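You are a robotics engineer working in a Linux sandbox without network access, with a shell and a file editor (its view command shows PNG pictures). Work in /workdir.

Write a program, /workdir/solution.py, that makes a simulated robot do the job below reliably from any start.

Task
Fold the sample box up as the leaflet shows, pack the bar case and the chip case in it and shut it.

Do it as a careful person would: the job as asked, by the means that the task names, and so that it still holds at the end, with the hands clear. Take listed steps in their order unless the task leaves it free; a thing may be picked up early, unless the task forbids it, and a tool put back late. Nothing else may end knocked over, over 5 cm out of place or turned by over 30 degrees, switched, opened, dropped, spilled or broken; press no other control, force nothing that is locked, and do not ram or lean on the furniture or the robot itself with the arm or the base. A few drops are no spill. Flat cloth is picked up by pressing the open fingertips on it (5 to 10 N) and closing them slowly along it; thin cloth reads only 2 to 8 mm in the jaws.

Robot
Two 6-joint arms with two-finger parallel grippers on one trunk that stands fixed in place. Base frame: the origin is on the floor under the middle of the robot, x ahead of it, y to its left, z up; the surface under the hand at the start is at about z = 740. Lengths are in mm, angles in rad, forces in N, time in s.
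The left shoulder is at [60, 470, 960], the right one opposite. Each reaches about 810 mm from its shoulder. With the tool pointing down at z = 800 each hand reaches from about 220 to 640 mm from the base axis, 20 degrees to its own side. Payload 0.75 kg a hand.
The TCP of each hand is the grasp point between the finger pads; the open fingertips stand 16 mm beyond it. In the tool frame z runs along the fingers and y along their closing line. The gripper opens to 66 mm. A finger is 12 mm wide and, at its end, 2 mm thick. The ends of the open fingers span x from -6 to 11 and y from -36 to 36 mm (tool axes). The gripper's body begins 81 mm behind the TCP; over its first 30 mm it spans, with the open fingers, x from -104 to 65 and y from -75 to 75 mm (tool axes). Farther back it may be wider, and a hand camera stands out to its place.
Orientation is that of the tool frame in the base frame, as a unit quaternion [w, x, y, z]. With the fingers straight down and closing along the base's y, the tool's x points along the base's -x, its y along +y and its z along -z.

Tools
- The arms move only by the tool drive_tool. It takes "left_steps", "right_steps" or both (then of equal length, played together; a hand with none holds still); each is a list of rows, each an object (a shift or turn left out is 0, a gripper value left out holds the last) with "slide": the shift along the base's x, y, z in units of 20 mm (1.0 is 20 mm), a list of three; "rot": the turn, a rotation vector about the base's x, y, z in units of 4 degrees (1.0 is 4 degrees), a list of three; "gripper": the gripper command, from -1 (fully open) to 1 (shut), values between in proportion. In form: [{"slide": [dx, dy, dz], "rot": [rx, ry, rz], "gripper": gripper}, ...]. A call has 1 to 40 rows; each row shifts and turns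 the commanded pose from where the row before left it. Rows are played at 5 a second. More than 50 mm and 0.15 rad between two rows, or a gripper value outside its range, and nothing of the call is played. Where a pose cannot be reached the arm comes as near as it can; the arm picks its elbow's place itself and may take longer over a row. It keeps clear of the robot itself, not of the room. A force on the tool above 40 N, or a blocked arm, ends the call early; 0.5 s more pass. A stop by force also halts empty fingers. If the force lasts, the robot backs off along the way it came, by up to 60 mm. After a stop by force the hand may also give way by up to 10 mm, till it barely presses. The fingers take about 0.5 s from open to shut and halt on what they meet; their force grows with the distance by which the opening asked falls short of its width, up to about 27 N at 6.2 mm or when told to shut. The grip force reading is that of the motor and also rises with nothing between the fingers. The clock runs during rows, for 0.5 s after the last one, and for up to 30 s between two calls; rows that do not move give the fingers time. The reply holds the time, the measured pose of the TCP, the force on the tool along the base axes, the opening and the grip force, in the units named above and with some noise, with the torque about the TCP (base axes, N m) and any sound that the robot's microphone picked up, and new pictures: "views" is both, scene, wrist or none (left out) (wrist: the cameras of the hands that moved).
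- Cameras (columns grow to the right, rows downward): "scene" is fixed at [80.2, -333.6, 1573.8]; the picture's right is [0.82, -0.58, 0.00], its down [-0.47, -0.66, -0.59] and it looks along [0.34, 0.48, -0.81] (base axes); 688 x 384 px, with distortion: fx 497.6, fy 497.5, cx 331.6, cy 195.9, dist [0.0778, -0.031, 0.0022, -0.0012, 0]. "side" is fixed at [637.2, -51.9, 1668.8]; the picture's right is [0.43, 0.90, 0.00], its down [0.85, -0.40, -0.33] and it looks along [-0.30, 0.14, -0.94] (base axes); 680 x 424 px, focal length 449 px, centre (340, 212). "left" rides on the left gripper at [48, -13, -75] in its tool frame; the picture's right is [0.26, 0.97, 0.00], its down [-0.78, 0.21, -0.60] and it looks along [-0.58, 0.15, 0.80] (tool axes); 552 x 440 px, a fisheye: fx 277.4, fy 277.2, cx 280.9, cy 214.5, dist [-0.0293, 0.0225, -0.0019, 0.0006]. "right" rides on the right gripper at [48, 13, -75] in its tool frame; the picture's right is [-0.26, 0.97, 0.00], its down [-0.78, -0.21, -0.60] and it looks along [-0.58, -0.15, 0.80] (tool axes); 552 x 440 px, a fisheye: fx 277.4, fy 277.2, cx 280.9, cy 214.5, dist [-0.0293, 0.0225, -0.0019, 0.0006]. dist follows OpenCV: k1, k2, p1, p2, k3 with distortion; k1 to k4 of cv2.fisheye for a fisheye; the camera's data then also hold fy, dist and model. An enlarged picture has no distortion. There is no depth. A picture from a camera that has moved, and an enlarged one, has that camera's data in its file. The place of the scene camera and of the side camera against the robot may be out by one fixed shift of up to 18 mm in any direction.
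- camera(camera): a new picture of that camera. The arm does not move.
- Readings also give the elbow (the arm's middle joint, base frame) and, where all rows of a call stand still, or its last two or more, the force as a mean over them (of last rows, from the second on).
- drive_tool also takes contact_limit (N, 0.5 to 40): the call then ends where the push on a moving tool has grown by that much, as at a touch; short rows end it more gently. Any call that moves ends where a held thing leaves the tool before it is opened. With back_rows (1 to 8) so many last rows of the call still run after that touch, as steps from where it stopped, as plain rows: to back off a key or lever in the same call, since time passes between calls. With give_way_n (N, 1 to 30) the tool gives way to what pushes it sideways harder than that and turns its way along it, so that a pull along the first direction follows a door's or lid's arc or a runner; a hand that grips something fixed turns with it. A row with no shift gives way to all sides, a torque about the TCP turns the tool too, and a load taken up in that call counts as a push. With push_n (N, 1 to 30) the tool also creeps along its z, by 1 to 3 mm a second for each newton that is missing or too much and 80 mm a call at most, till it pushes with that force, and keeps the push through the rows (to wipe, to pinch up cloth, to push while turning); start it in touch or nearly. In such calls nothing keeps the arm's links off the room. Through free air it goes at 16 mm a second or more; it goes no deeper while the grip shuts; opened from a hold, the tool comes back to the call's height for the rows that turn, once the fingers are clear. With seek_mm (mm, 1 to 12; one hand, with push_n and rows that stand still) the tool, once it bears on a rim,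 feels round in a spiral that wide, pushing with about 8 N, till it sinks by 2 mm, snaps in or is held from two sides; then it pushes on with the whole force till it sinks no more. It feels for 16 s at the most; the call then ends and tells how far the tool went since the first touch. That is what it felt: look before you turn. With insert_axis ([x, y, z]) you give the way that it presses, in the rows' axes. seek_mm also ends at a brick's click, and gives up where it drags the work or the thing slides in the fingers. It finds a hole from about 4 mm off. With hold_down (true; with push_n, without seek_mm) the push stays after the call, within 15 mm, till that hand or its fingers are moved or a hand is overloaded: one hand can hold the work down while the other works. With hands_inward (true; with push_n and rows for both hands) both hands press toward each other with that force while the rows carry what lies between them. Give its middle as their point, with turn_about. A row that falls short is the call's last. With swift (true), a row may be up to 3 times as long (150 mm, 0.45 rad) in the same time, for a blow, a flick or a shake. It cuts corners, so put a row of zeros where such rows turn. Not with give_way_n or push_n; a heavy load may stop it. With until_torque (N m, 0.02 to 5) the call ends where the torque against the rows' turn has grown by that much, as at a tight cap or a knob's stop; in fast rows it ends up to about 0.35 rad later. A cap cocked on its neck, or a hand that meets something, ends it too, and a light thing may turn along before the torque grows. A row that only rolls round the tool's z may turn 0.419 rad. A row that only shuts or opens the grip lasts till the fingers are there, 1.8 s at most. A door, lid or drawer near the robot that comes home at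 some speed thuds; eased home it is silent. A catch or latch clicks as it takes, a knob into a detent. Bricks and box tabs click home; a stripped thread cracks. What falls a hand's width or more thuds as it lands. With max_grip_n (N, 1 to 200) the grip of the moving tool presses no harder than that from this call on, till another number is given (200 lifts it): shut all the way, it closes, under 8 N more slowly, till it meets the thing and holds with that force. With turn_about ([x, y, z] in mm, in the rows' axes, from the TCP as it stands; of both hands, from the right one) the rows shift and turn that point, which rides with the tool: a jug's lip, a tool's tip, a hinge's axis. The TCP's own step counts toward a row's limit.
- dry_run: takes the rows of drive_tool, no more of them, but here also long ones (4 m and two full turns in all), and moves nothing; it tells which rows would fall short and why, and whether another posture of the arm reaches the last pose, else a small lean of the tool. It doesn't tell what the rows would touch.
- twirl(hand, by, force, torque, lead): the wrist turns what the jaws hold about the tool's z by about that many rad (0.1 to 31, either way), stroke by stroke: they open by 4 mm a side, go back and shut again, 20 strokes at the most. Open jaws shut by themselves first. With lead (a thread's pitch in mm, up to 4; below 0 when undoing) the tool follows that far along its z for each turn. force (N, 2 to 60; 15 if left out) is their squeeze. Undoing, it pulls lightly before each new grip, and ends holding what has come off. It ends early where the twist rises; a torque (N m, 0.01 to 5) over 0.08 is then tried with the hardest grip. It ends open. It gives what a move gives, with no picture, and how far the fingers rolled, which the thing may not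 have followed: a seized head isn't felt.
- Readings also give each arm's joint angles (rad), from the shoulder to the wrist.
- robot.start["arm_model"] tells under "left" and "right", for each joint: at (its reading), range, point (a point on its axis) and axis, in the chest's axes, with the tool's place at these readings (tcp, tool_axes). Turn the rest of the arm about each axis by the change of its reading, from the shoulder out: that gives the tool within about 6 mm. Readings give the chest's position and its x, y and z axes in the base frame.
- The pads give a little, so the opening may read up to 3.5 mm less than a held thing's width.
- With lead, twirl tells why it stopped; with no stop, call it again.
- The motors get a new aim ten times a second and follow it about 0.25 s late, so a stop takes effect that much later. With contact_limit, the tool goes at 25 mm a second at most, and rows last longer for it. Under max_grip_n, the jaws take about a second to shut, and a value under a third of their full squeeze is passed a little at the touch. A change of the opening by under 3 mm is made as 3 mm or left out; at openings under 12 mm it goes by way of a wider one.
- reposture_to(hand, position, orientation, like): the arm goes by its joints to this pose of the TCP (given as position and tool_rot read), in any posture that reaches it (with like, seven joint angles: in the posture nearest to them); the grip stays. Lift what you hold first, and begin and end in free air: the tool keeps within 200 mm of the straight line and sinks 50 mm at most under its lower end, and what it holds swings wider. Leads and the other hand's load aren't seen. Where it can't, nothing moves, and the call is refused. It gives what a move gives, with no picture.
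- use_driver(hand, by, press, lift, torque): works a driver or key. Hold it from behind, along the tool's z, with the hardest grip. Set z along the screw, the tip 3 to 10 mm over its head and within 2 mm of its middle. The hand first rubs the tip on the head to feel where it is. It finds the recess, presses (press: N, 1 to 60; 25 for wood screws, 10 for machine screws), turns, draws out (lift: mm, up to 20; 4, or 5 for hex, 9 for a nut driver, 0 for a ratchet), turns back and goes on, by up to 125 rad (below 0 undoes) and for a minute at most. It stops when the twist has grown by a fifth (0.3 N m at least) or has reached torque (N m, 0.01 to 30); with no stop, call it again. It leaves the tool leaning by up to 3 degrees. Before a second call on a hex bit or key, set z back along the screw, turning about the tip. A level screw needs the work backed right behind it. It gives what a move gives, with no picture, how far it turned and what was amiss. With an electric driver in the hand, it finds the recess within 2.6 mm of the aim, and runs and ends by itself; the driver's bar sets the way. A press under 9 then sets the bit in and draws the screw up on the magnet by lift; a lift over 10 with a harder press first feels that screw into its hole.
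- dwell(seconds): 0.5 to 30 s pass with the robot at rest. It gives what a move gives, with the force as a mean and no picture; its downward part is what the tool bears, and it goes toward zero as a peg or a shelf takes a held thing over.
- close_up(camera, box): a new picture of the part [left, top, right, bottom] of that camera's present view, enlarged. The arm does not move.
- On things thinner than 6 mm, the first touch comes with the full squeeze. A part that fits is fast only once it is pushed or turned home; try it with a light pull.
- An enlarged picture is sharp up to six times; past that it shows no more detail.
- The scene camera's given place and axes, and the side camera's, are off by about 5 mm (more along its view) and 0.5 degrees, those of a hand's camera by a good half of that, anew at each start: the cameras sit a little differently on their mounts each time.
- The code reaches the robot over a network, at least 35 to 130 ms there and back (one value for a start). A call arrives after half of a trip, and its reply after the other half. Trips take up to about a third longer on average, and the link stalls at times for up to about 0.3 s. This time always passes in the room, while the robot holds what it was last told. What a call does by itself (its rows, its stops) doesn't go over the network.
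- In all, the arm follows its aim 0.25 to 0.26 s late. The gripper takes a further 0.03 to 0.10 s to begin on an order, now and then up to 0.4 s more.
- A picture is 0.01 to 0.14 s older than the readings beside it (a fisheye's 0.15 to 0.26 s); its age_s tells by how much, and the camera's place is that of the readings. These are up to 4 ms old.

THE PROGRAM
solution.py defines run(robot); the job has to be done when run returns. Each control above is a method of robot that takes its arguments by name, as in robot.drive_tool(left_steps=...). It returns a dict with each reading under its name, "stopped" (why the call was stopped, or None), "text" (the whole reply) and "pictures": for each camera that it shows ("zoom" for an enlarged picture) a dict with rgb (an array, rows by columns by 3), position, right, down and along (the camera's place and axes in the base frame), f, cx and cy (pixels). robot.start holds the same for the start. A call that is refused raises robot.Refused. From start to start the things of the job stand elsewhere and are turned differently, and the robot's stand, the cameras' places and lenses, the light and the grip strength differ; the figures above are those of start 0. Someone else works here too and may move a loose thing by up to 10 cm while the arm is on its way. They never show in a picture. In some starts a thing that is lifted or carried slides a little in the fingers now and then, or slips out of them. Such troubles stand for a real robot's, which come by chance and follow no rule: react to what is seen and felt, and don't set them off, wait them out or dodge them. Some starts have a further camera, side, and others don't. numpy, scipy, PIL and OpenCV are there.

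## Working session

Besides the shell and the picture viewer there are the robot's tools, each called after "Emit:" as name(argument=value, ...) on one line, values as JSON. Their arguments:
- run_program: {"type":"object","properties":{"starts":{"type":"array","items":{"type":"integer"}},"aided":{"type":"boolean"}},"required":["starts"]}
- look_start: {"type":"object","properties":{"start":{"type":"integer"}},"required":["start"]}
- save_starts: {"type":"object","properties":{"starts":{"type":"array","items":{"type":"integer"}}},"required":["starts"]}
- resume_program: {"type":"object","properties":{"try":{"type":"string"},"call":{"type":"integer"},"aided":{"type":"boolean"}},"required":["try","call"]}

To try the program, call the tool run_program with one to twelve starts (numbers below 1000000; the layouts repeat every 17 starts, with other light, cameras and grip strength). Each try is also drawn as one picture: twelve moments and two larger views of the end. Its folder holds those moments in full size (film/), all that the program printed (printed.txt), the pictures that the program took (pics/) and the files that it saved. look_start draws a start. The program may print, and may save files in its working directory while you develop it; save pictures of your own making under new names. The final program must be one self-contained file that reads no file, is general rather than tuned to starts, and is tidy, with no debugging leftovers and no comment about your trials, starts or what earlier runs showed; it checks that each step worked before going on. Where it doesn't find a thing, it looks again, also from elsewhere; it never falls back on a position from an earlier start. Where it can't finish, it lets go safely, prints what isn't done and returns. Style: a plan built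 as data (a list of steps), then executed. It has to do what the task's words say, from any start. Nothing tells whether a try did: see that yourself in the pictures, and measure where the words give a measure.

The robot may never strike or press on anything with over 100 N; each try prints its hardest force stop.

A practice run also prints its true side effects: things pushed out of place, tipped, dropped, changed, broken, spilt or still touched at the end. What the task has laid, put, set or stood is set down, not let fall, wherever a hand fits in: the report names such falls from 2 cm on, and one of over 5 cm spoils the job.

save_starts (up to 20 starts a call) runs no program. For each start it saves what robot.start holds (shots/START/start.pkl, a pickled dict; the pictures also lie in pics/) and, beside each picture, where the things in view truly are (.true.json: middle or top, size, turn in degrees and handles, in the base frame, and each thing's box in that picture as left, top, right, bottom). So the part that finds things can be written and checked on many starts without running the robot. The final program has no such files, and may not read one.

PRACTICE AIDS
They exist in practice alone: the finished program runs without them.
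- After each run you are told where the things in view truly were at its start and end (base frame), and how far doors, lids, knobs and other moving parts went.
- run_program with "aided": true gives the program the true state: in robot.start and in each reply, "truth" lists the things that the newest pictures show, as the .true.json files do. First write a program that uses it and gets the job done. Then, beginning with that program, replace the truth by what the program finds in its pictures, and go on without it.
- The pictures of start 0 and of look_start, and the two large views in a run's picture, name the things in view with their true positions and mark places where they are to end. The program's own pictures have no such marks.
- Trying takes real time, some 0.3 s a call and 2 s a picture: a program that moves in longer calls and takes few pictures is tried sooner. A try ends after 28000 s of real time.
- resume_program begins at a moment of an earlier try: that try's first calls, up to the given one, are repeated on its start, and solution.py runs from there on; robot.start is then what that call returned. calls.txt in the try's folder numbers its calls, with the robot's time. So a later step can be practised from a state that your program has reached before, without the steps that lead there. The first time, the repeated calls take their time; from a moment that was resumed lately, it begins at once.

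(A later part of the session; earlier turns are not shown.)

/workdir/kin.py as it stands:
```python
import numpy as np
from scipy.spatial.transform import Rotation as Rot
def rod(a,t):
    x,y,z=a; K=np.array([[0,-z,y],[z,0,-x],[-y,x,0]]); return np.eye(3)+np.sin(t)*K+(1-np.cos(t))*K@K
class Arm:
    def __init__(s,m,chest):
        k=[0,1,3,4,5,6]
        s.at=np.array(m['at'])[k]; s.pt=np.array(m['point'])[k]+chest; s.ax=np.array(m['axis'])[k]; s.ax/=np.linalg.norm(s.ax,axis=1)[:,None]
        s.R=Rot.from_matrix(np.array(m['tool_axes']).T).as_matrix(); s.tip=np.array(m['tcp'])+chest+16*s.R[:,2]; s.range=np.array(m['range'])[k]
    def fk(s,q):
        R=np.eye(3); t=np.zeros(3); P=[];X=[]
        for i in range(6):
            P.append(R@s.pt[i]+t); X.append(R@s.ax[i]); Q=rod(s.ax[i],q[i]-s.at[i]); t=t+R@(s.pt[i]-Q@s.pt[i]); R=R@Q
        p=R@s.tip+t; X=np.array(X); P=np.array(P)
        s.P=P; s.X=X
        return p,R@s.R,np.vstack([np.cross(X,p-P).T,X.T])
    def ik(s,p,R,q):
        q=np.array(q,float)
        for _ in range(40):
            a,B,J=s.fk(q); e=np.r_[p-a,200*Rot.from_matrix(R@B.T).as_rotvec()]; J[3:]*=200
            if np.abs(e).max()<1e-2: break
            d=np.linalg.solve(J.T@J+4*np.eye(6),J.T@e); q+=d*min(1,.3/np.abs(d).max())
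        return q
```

Emit:
resume_program(try="runs/046_start13", call=298, aided=true)

```text
start 13: the program ran to its end; ended at 726 s after 89 calls; force stops 0; side effects: sample box lid is still touched; picture: runs/047_start13/film.png
truly, at the start (base frame, mm): sample box middle [324.0, 120.0, 741.0], turned -2.0 degrees; bar case middle [367.0, -175.0, 748.0], turned -153.0 degrees; sample box inside top [324.0, 122.0, 743.0], turned -2.0 degrees; chip case middle [540.0, -120.0, 748.0], turned -175.0 degrees; sample box inner wall middle [320.0, -30.0, 741.0], turned to -0.0 degrees (shut 90.0, open 0.0); sample box wall top middle [321.0, 2.0, 741.0], turned to -0.0 degrees (shut 90.0, open 0.0); sample box front wall middle [322.0, 35.0, 741.0], turned to -0.0 degrees (shut 90.0, open 0.0); sample box left side middle [224.0, 123.0, 741.0], turned to -0.0 degrees (shut 90.0, open 0.0); sample box left front ear middle [221.0, 41.0, 741.0], turned to -0.0 degrees (shut 90.0, open 0.0); sample box right front ear middle [422.0, 35.0, 741.0], turned to -0.0 degrees (shut 90.0, open 0.0); sample box left back ear middle [226.0, 206.0, 741.0], turned to 0.0 degrees (shut 90.0, open 0.0); sample box back wall middle [327.0, 206.0, 741.0], turned to -0.0 degrees (shut 90.0, open 0.0); sample box right side middle [425.0, 117.0, 741.0], turned to -0.0 degrees (shut 90.0, open 0.0); sample box right back ear middle [427.0, 200.0, 741.0], turned to 0.0 degrees (shut 90.0, open 0.0); sample box left lid wing middle [243.0, 292.0, 741.0], turned to 0.0 degrees (shut 90.0, open 0.0); sample box lid middle [330.0, 286.0, 741.0], turned to -0.0 degrees (shut 90.0, open 0.0)
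truly, at the end (base frame, mm): sample box middle [383.0, -53.0, 741.0], turned -7.0 degrees; bar case middle [380.0, -46.0, 767.0], turned 173.0 degrees; sample box inside top [384.0, -51.0, 743.0], turned -7.0 degrees; chip case middle [382.0, -46.0, 751.0], turned 82.0 degrees; sample box lid middle [391.0, 9.0, 841.0], turned to 49.6 degrees (shut 90.0, open 0.0); sample box lid flap middle [386.0, -34.0, 887.0], turned to 70.1 degrees (shut 90.0, open 0.0); sample box wall top middle [376.0, -106.0, 799.0], turned to 94.3 degrees (shut 90.0, open 0.0); sample box left lid wing middle [324.0, -1.0, 836.0], turned to 93.7 degrees (shut 90.0, open 0.0); sample box back wall middle [392.0, 16.0, 768.0], turned to 63.2 degrees (shut 90.0, open 0.0); sample box left back ear middle [348.0, 6.0, 771.0], turned to 89.0 degrees (shut 90.0, open 0.0); sample box right lid wing middle [455.0, -19.0, 835.0], turned to 91.5 degrees (shut 90.0, open 0.0); sample box inner wall middle [377.0, -102.0, 770.0], turned to 84.9 degrees (shut 90.0, open 0.0); sample box front wall middle [376.0, -109.0, 771.0], turned to 89.5 degrees (shut 90.0, open 0.0); sample box right side middle [454.0, -62.0, 771.0], turned to 89.8 degrees (shut 90.0, open 0.0); sample box left side middle [312.0, -44.0, 771.0], turned to 89.8 degrees (shut 90.0, open 0.0); leaflet middle [699.0, 185.0, 873.0], turned -84.0 degrees
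truly, parts that move: sample box inner wall turns from 90 (shut) to 0 (open) degrees: -0 at the start, -0.1 to 106.7 on the way, 84.9 at the end; sample box wall top turns from 90 (shut) to 0 (open) degrees: -0 at the start, -0.9 to 97.3 on the way, 94.3 at the end; sample box front wall turns from 90 (shut) to 0 (open) degrees: -0 at the start, -7.5 to 90.5 on the way, 89.5 at the end; sample box left side turns from 90 (shut) to 0 (open) degrees: -0 at the start, -0 to 149 on the way, 89.8 at the end; sample box left front ear turns from 90 (shut) to 0 (open) degrees: -0 at the start, -29.2 to 152.8 on the way, 89.6 at the end; sample box right front ear turns from 90 (shut) to 0 (open) degrees: -0 at the start, -17 to 154.2 on the way, 89.6 at the end; sample box left back ear turns from 90 (shut) to 0 (open) degrees: 0 at the start, -29.6 to 153.1 on the way, 89 at the end; sample box back wall turns from 90 (shut) to 0 (open) degrees: -0 at the start, -1 to 90.5 on the way, 63.2 at the end
resumed from /workdir/runs/046_start13/state.pkl 298
[305] top r: e[-0.4 -2.2 -0.8] F[ 5  4 17] w56.3/0.1
      [376.0, 0.0, 742.0] -3.0 1 fw=90 iw=89 lbe=91 lfe=90 llw=94 ls=90 lid=7 lf=4 rbe=91 rfe=90 rs=89 wt=90
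[309] grip l: e[-0.5 -0.3 -0.3] F[-6  2  0] w1.8/33.8
     flap bent [376.0, -1.0, 742.0] -4.0 1 iw=85 lid=10 lf=95 rlw=92 wt=95
[311]  l: e[ 0.2 -0.5  1.2] F[-9 14  3] w1.8/33.2 r: e[-0.4 -2.8 -1.5] F[ 3  5 18] w56.3/0.0
     flap done [376.0, -1.0, 742.0] -4.0 0 bw=42 lf=54
=== MARK flap call 318
      [374.0, -5.0, 742.0] -4.0 0 
[327] grip r: e[0.8 1.  0.9] F[-3 -2  4] w50.8/32.8
[333] down r: e[-2.5 -0.3  1.2] F[2 1 6] w50.8/33.0
     packed [374.0, -5.0, 742.0] -4.0 0 
{'name': 'chip case', 'centre': [373.0, -1.0, 751.0], 'size': [80.0, 52.0, 16.0], 'yaw': 85.0, 'tilt': 0, 'foot_top_z': [743.0, 759.0]}
      [374.0, -5.0, 742.0] -4.0 0 
[344] grip r: e[-0.5 -0.1  0.7] F[ 4  3 -5] w48.8/32.6
[348] down r: e[-2.2 -0.7 -0.2] F[0 3 3] w48.8/32.9
     packed [374.0, -5.0, 741.0] -4.0 0 
{'name': 'bar case', 'centre': [371.0, -3.0, 767.0], 'size': [95.0, 50.0, 16.0], 'yaw': 176.0, 'tilt': 0, 'foot_top_z': [759.0, 775.0]}
=== MARK packed call 352
      [374.0, -5.0, 741.0] -4.0 0 
[356] top r: e[-0.4 -0.3 -1.4] F[-4  1 19] w57.0/0.1
     behind [375.0, -5.0, 741.0] -5.0 0 lid=6
     bw up [376.0, -7.0, 741.0] -6.0 0 bw=90 lid=10
[361]  l: e[2.9 1.3 1. ] F[-6  7  2] w0.0/26.0 r: e[ 0.7 -0.9 -2. ] F[-5 -2 21] w57.2/1.4
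     on lid [377.0, -9.0, 741.0] -7.0 0 lid=20
     142 [377.0, -9.0, 741.0] -7.0 0 lid=45
[365]  l: e[3.  0.6 5.6] F[-8  8  4] w60.3/0.5 r: e[ 1.  -1.3 -2. ] F[-3  0 18] w57.4/1.8
      [377.0, -9.0, 741.0] -7.0 0 
=== MARK e142 call 367
     at flap [377.0, -22.0, 741.0] -7.0 0 lid=34
     poked [377.0, -22.0, 741.0] -7.0 0 
[371]  l: e[ 3.  -1.1  4.8] F[-5  5  4] w60.3/0.1 r: e[-0.1 -1.4 -0.2] F[-5 -5  3] w40.5/0.1
     161 [379.0, -39.0, 741.0] -7.0 0 lid=45
[373]  l: e[ 5.6 -1.2 11.1] F[-7 11  9] w60.3/0.4 r: e[ 0.8 -4.7 -2.8] F[ 2 -1  2] w40.5/0.1
     let go [379.0, -39.0, 741.0] -8.0 0 lid=48
     180 [382.0, -53.0, 741.0] -8.0 0 lid=58 lf=52
[377]  l: e[ 6.9 -1.5 21. ] F[-10  19  17] w59.8/0.1 r: e[ 1.8 -6.6 -1.5] F[ 4 -4 -6] w40.5/0.1
     pressed [383.0, -58.0, 741.0] -8.0 0 bw=86 lid=75 lf=120
[380]  l: e[ 6.8 -2.7 13.3] F[1 4 6] w60.5/0.6 r: e[-7.  -1.6 -4.7] F[ 4  2 -2] w55.4/0.0
     free [383.0, -53.0, 741.0] -7.0 0 bw=65 lbe=89 lid=50 lf=70
     later [383.0, -53.0, 741.0] -7.0 0 
=== MARK shut call 387
```

```bash
cd /workdir; ls; wc -l *.py
```

```text
__pycache__
a.png
b.png
c.png
cal.py
cal2.py
dev.py
job.py
kin.py
lib.py
mont.py
pics
runs
shots
solution.py
start0
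stiff.py
t.py
vis.py
   21 cal.py
   27 cal2.py
   30 dev.py
  182 job.py
   23 kin.py
  186 lib.py
   12 mont.py
   21 solution.py
   15 stiff.py
   12 t.py
  125 vis.py
  654 total
```

```bash
cd /workdir; cat lib.py; cat solution.py
```

```text
import numpy as np, cv2, pickle, glob, re
from scipy.spatial.transform import Rotation as Rot
from dev import project
from kin import Arm
np.set_printoptions(precision=1,suppress=True,linewidth=200)
HANDS=('left','right')
def qmat(q): return Rot.from_quat([q[1],q[2],q[3],q[0]]).as_matrix()
def rv(v): return Rot.from_rotvec(v).as_matrix()
def vec(R): return Rot.from_matrix(R).as_rotvec()
def unit(v):
    v=np.asarray(v,float); return v/np.linalg.norm(v)
def frame(z,y):
    z=unit(z); y=np.asarray(y,float); y=unit(y-z*(y@z)); return np.column_stack([np.cross(y,z),y,z])
DOWN=frame([0,0,-1],[0,1,0])
def Rz(d): return rv([0,0,np.radians(d)])
def Rx(d): return rv([np.radians(d),0,0])
def Ry(d): return rv([0,np.radians(d),0])
A=lambda *a: np.array(a,float)
sin=lambda d:np.sin(np.radians(d)); cos=lambda d:np.cos(np.radians(d))
BAND=A(2.6,18.8,8,2.6,3.4,3.3)/1000
KP=A(150,300,230,70,50,15)
# hand hull (dev only): boxes in the tool frame from the tips
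def hull(w):
    B=[((-33,33),(-77,77),(-132,-88)),((36,66),(-28,28),(-112,-84)),((-110,-55),(-23,23),(-152,-103)),((-60,0),(-20,20),(-160,-135)),((-32,32),(-35,35),(-240,-130))]
    for s in(1,-1):
        for a,b in((15,30),(30,50),(50,88)):
            l=min((a+b)/2,60); B.append(((-2-.345*l,8+.21*l),sorted((s*(w/2+.09*l),s*(w/2+2+.4*min(l,50)))),(-b,-a)))
    return np.array(B,float)
def pts(B): return np.concatenate([np.stack(np.meshgrid(*[np.linspace(a,b,int((b-a)/14)+2) for a,b in x]),-1).reshape(-1,3) for x in B])
def gap(B,P):
    d=np.maximum(B[None,:,:,0]-P[:,None],P[:,None]-B[None,:,:,1]); return (np.linalg.norm(np.maximum(d,0),axis=2)+np.minimum(d.max(2),0)).min()
SLAB=np.array([[(-300,178),(-700,700),(745,830)]],float)
def step(c,c1):
    dp=c1[0]-16*c1[1][:,2]-c[0]+16*c[1][:,2]; dr=vec(c1[1]@c[1].T); k=min(1,48/max(np.linalg.norm(dp),1e-9),.145/max(np.linalg.norm(dr),1e-9))
    if k<1: dp*=k; dr*=k; R1=rv(dr)@c[1]; c1=(c[0]-16*c[1][:,2]+dp+16*R1[:,2],R1)
    return {'slide':(dp/20).tolist(),'rot':(np.degrees(dr)/4).tolist()},c1
class Hand:
    def __init__(s,b,h):
        s.h=h; s.b=b; s.arm=Arm(b.model[h],A(0,0,960)); s.off=np.zeros(6); s.cmd=s.read(); s.aim=s.pose(); s.sign=np.zeros(6); s.dp=np.zeros(3); s.dr=np.zeros(3); s.w=66
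    def pose(s): return s.arm.fk(s.q())[:2]
    def read(s):
        r=s.b.last; R=qmat(r[s.h+'_tool_rot']); return np.array(r[s.h+'_position'],float)+16*R[:,2],R
    def q(s): return s.arm.ik(*s.read(),np.array(s.b.last[s.h+'_joint angles'])[[0,1,3,4,5,6]])+s.off
    def solve(s,p,R):
        q=A(.8,.6,1.5,0,1,0); B=s.arm.fk(q)[1]
        q[5]=np.arctan2(R[:,0]@B[:,1],R[:,0]@B[:,0])*np.sign(s.arm.X[5]@B[:,2]); q=s.arm.ik(p,R,q); q[5]=(q[5]+np.pi)%(2*np.pi)-np.pi
        return q
    def margin(s,p,R):
        q=s.solve(p,R); a=s.arm
        return min((590-np.linalg.norm(p-216*R[:,2]-a.pt[1]))/100,abs(q[4])-.3,(q-a.range[:,0]).min()*2,(a.range[:,1]-q).min()*2)
    def command(s,q,sign,F):
        a=s.arm; p,R,J=a.fk(q); c=p-110*R[:,2]
        g=-np.cross(a.X,c-a.P)[:,2]/1000
        sag=(A(0,-80,-10,50,160,0)*g+A(0,35,-10,0,3,0))/1000
        p,R,_=a.fk(q-s.off+sag+BAND*sign+J[:3].T@F/1000/KP)
        return p+s.dp,rv(s.dr)@R
class Bot:
    """poses are of the fingertips' middle (TCP+16 z)"""
    def __init__(s,robot):
        s.r=robot; s.last=robot.start; s.cams=dict(robot.start.get('pictures',{})); s.n=0; s.states={}; s.mem={}; s.T={}; s.fake=isinstance(robot,Fake)
        s.model=robot.start.get('arm_model') or pickle.load(open('/workdir/runs/013_start13/arm.pkl','rb'))
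        s.H={h:Hand(s,h) for h in HANDS}
        if s.last['time_s']>0:
            for f in sorted(glob.glob('/workdir/runs/*/state.pkl'))[::-1]:
                S=pickle.load(open(f,'rb')); k=min(S,key=lambda k:np.abs(np.subtract(k,s.key())).max()); d=np.abs(np.subtract(k,s.key())).max(); S=S[k] if d<.6 else None
                if S:
                    S=pickle.loads(S); s.mem=S['mem']; s.n=S['n']; s.T=S['T']
                    for h in HANDS: s.H[h].__dict__.update(S[h])
                    print('resumed from',f,s.n); break
            else: print('NO STATE',s.key(),s.last['time_s']); raise SystemExit
    def key(s): return (*s.last['left_position'],*s.last['right_position'],*s.last['left_joint angles'])
    def mark(s,t):
        s.call('dwell',seconds=.5)
        s.states[s.key()]=pickle.dumps(dict(mem=s.mem,n=s.n,T=s.T,mark=t,last={k:v for k,v in s.last.items() if k not in('pictures','truth')},**{h:{k:v for k,v in H.__dict__.items() if k not in('b','arm')} for h,H in s.H.items()}))
        if not s.fake: pickle.dump(s.states,open('state.pkl','wb'))
        print('=== MARK',t,'call',s.n)
    def pose(s,h): return s.H[h].pose()
    def force(s,h): return np.array(s.last[h+'_wrist_force'])
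    def call(s,name,**k):
        r=getattr(s.r,name)(**k); s.n+=1; s.cams.update(r.get('pictures',{}))
        if 'left_position' in r: s.last=r
        if r.get('pictures'): s.T={t['name'].replace('sample box ',''):t for t in r.get('truth',[])}|({} if name!='close_up' else s.T)
        for l in r['text'].split('\n'):
            if any(x in l for x in('short','sound','heard','click','micro')): print('   !',l[:150])
            if 'out of reach' in l: raise SystemExit
        return r
    def wait(s,t): return s.call('dwell',seconds=t)
    def clear(s,D):
        o={h:[(*s.H[h].aim,None)]*len(next(iter(D.values()))) for h in HANDS}|D; B={h:hull(s.H[h].w) for h in HANDS}; P={h:pts(B[h]) for h in HANDS}; hh=sl=tb=999
        for i in [*range(0,len(o['left']),3),-1]:
            X={h:o[h][i][0]+P[h]@o[h][i][1].T for h in HANDS}
            hh=min(hh,gap(B['left'],(X['right']-o['left'][i][0])@o['left'][i][1]))
            for h in D: sl=min(sl,gap(SLAB,X[h])); tb=min(tb,X[h][:len(pts(B[h][:5])),2].min()-740)
        if hh<12 or sl<8 or tb<10: print(f'CLEAR [{s.n+1}] hands {hh:.0f} slab {sl:.0f} table {tb:.0f}')
    def path(s,left=None,right=None,v=120,w=32,pause=0,learn=1.,F=None,strict=False,**k):
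        """each: list of (p,R[,opening]); None entries keep; F: force to exert {hand:vec}"""
        W={h:x for h,x in(('left',left),('right',right)) if x}
        n=max(map(len,W.values())); cur={h:s.H[h].aim for h in W}; D={h:[] for h in W}
        for i in range(n):
            T={};m=1
            for h in W:
                t=W[h][min(i,len(W[h])-1)]; p=cur[h][0] if t[0] is None else np.asarray(t[0],float); R=cur[h][1] if t[1] is None else t[1]
                T[h]=(p,vec(R@cur[h][1].T),t[2] if len(t)>2 else None)
                m=max(m,np.linalg.norm(p-cur[h][0])/(v*.2),np.degrees(np.linalg.norm(T[h][1]))/(min(w,32)*.2))
            m=int(np.ceil(m-1e-6))
            for h,(p,r,g) in T.items():
                p0,R0=cur[h]
                if g is not None: s.H[h].w=g
                for j in range(1,m+1): cur[h]=(p0+(p-p0)*j/m,rv(r*j/m)@R0); D[h].append((*cur[h],g))
        s.clear(D); rows={h:[] for h in W}; after={h:[] for h in W}
        for h in W:
            H=s.H[h]; q=H.q(); c=H.cmd; f=np.asarray((F or {}).get(h,np.zeros(3)),float); dmax=0; q5=9; lim=9
            for p,R,g in D[h]:
                q1=H.arm.ik(p,R,q); d=q1-q; q=q1; H.sign=np.where(np.abs(d)>4e-4,np.sign(d),H.sign)
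                sg=H.sign
                if f.any():
                    t=H.arm.fk(q)[2][:3].T@f/1000/KP; sg=np.where(np.abs(d)>3e-3,sg,.7*np.clip(t/BAND*2,-1,1))
                c1=H.command(q,sg,f); dmax=max(dmax,np.linalg.norm(p-216*R[:,2]-H.arm.pt[1])); q5=min(q5,abs(q[4])); lim=min(lim,(q-H.arm.range[:,0]).min(),(H.arm.range[:,1]-q).min())
                row,c1=step(c,c1)
                if g is not None: row['gripper']=float(np.clip(1-g/33,-1,1))
                c=c1; rows[h].append(row); after[h].append(c)
            if dmax>590 or q5<.35 or lim<.1: print(f'REACH [{s.n+1}]',h,round(dmax),'q5',round(q5,2),'lim',round(lim,2),q)
            for i in range(pause):
                row,c=step(c,H.command(q,0,f) if i==2 and f.any() else c); rows[h].append(row); after[h].append(c)
        N=len(next(iter(rows.values())))
        a=0
        while a<N:
            kk=dict(k)
            if a+40<N: kk.pop('views',None)
            if s.fake: s.r.aim={h:(s.H[h],D[h][min(a+39,len(D[h])-1)]) for h in W}
            r=s.call('drive_tool',**{h+'_steps':rows[h][a:a+40] for h in W},**kk); z=min(a+40,N)
            if r['stopped'] and 'left the tool' in r['stopped'] and not strict:
                m=re.search(r'row (\d+)',r['stopped']); z=a+int(m[1]) if m else z; print('   (let go, going on)')
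                for h in W: s.H[h].cmd=after[h][z-1]
                s.call('drive_tool',**{h+'_steps':[step(H.read(),H.cmd)[0]] for h,H in s.H.items()})
            elif r['stopped']:
                print('STOP',r['stopped'][:110])
                for H in s.H.values(): H.cmd=H.read(); H.aim=H.pose()
                if 'contact_limit' not in k: s.cam('side'); s.angles('stop'); s.cam(next(iter(W))); raise SystemExit
                return False
            for h in W: s.H[h].cmd=after[h][z-1]
            a=z
        for h in W:
            H=s.H[h]; H.aim=cur[h]; p,R=H.pose()
            if learn and h not in (F or {}): H.dp+=learn*np.clip(H.aim[0]-p,-8,8); H.dr+=learn*.5*vec(H.aim[1]@R.T)
        return True
    def go(s,h,p=None,R=None,g=None,F=None,**k): return s.path(**{h:[(p,R,g)]},F=None if F is None else {h:F},**k)
    def travel(s,h,p,R,g=None,v=200,**k):
        H=s.H[h]; p0,R0=H.aim; q0=H.arm.ik(p0,R0,H.q()); q1=H.solve(p,R); n=int(np.abs(q1-q0).max()/.4)+1
        return s.via(h,[(p0+(p-p0)*t,H.arm.fk(q0+(q1-q0)*t)[1],g) for t in np.arange(1,n+1)/n],v=v,**k)
    def via(s,h,W,F=None,**k): return s.path(**{h:W},F=None if F is None else {h:F},**k)
    def settle(s,h,tol=1.,n=3):
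        for i in range(n):
            if np.linalg.norm(s.pose(h)[0]-s.H[h].aim[0])<tol: break
            s.go(h,learn=.6)
    def by(s,h,d,**k): return s.go(h,s.H[h].aim[0]+np.asarray(d,float),**k)
    def show(s,t,hs=HANDS):
        if not s.fake: print(f'[{s.n}]',t,*[f"{h[0]}: e{s.pose(h)[0]-s.H[h].aim[0]} F{s.force(h).round().astype(int)} w{s.last[h+'_width']}/{s.last[h+'_grip_force']}" for h in ([hs] if hs in HANDS else hs)])
    def angles(s,t=''):
        if s.fake: return
        T=s.T; b=T.get('sample box',{})
        print('    ',t,b.get('centre'),b.get('yaw'),b.get('tilt'),' '.join(f"{''.join(w[0] for w in k.split()) if k!='lid' else k}={v['now']:.0f}" for k,v in sorted(T.items()) if 'now' in v and abs(v['now']-s.mem.setdefault('ang',{}).get(k,0))>1.5 and not s.mem['ang'].update({k:v['now']})))
    def zoom(s,cam,P,w=50):
        c=s.cams[cam]; q=project(c,P); H,W=c['rgb'].shape[:2]; a=w*W/H
        x=np.clip(q[0],a,W-a); y=np.clip(q[1],w,H-w)
        return s.call('close_up',camera=cam,box=[int(x-a),int(y-w),int(x+a),int(y+w)])['pictures']['zoom']
    def cam(s,cam): return s.call('camera',camera=cam)['pictures'].get(cam)
    def start13(s):
        if s.H['left'].off.any(): return
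        s.H['left'].off=A(25.5,7.4,-11.1,-43,-17.6,-18.9)/1000; s.H['right'].off=A(-6.2,1.6,-2.5,-9.2,18.4,-47.3)/1000
        for H in s.H.values(): H.aim=H.pose()
class Fake:
    """perfect follower for offline reach and clearance checks"""
    fake=True
    def __init__(s,mark=None,start=13):
        s.start=pickle.load(open(f'/workdir/shots/{start}/start.pkl','rb')); s.start['pictures']={}
        if mark: s.start=next(S['last'] for f in sorted(glob.glob('/workdir/runs/*/state.pkl'))[::-1] for S in map(pickle.loads,pickle.load(open(f,'rb')).values()) if S.get('mark')==mark)
        s.now=dict(s.start,text='',stopped=None)
    def drive_tool(s,**k):
        s.now=dict(s.now)
        for h,(H,(p,R,g)) in s.aim.items():
            q=H.solve(p,R)-H.off; p,R,_=H.arm.fk(q); x=Rot.from_matrix(R).as_quat()
            s.now.update({h+'_position':list(p-16*R[:,2]),h+'_tool_rot':[x[3],*x[:3]],h+'_joint angles':list(np.insert(q,2,0)),h+'_width':H.w})
        return s.now
    def dwell(s,**k): return s.now
    camera=dwell
import sys; sys.path.insert(0,'/workdir')
from job import *
def run(robot):
    j=Job(robot); b=j.b
    plan=[('placed',lambda:(j.away('left'),j.away('right'),j.park('bar case',(320,-340)),j.away('right'),j.park('chip case',(430,-335)),j.away('right'),j.drag())),
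    ('side2',lambda:(j.hold('right',0,-120),j.side(1),j.side(-1))),
    ('backears',lambda:(j.ear(-1,1),j.ear(1,1))),
    ('ears',lambda:(j.away('left'),j.away('right'),j.look(),j.hold('left',0,100),j.ear(1,-1),j.ear(-1,-1))),
    ('frontup',lambda:(b.travel('right',*j.at((50,-150,110),DOWN)),j.front_lift(),j.up('left'),j.grip_side(),j.front_up())),
    ('front',lambda:(j.roll_in(),j.lock())),
    ('seated',lambda:(b.by('right',(0,-60,0),learn=0),j.ungrip_side(),j.look(),j.press_top(),j.look('seated','right'),j.up('right',880),j.hold('right',0,0,lean=22),j.look())),
    ('backup',j.back_up),
    ('wings',lambda:(j.wing(1),j.squeeze(1),j.wing(-1),j.squeeze(-1))),
    ('flap',lambda:(j.up('right',850),j.press_top(55),j.flap())),
    ('packed',lambda:(j.up('right',850),j.away('left'),j.pack('chip case',3,90),j.pack('bar case',19,0))),
    ('shut',j.shut)]
    names=[n for n,_ in plan]; a=names.index(b.mem['done'])+1 if 'done' in b.mem else 0
    for n,f in plan[a:names.index(UPTO)+1]: f(); b.mem['done']=n; b.mark(n)
UPTO='shut'
if __name__=='__main__':
    run(Fake())
```

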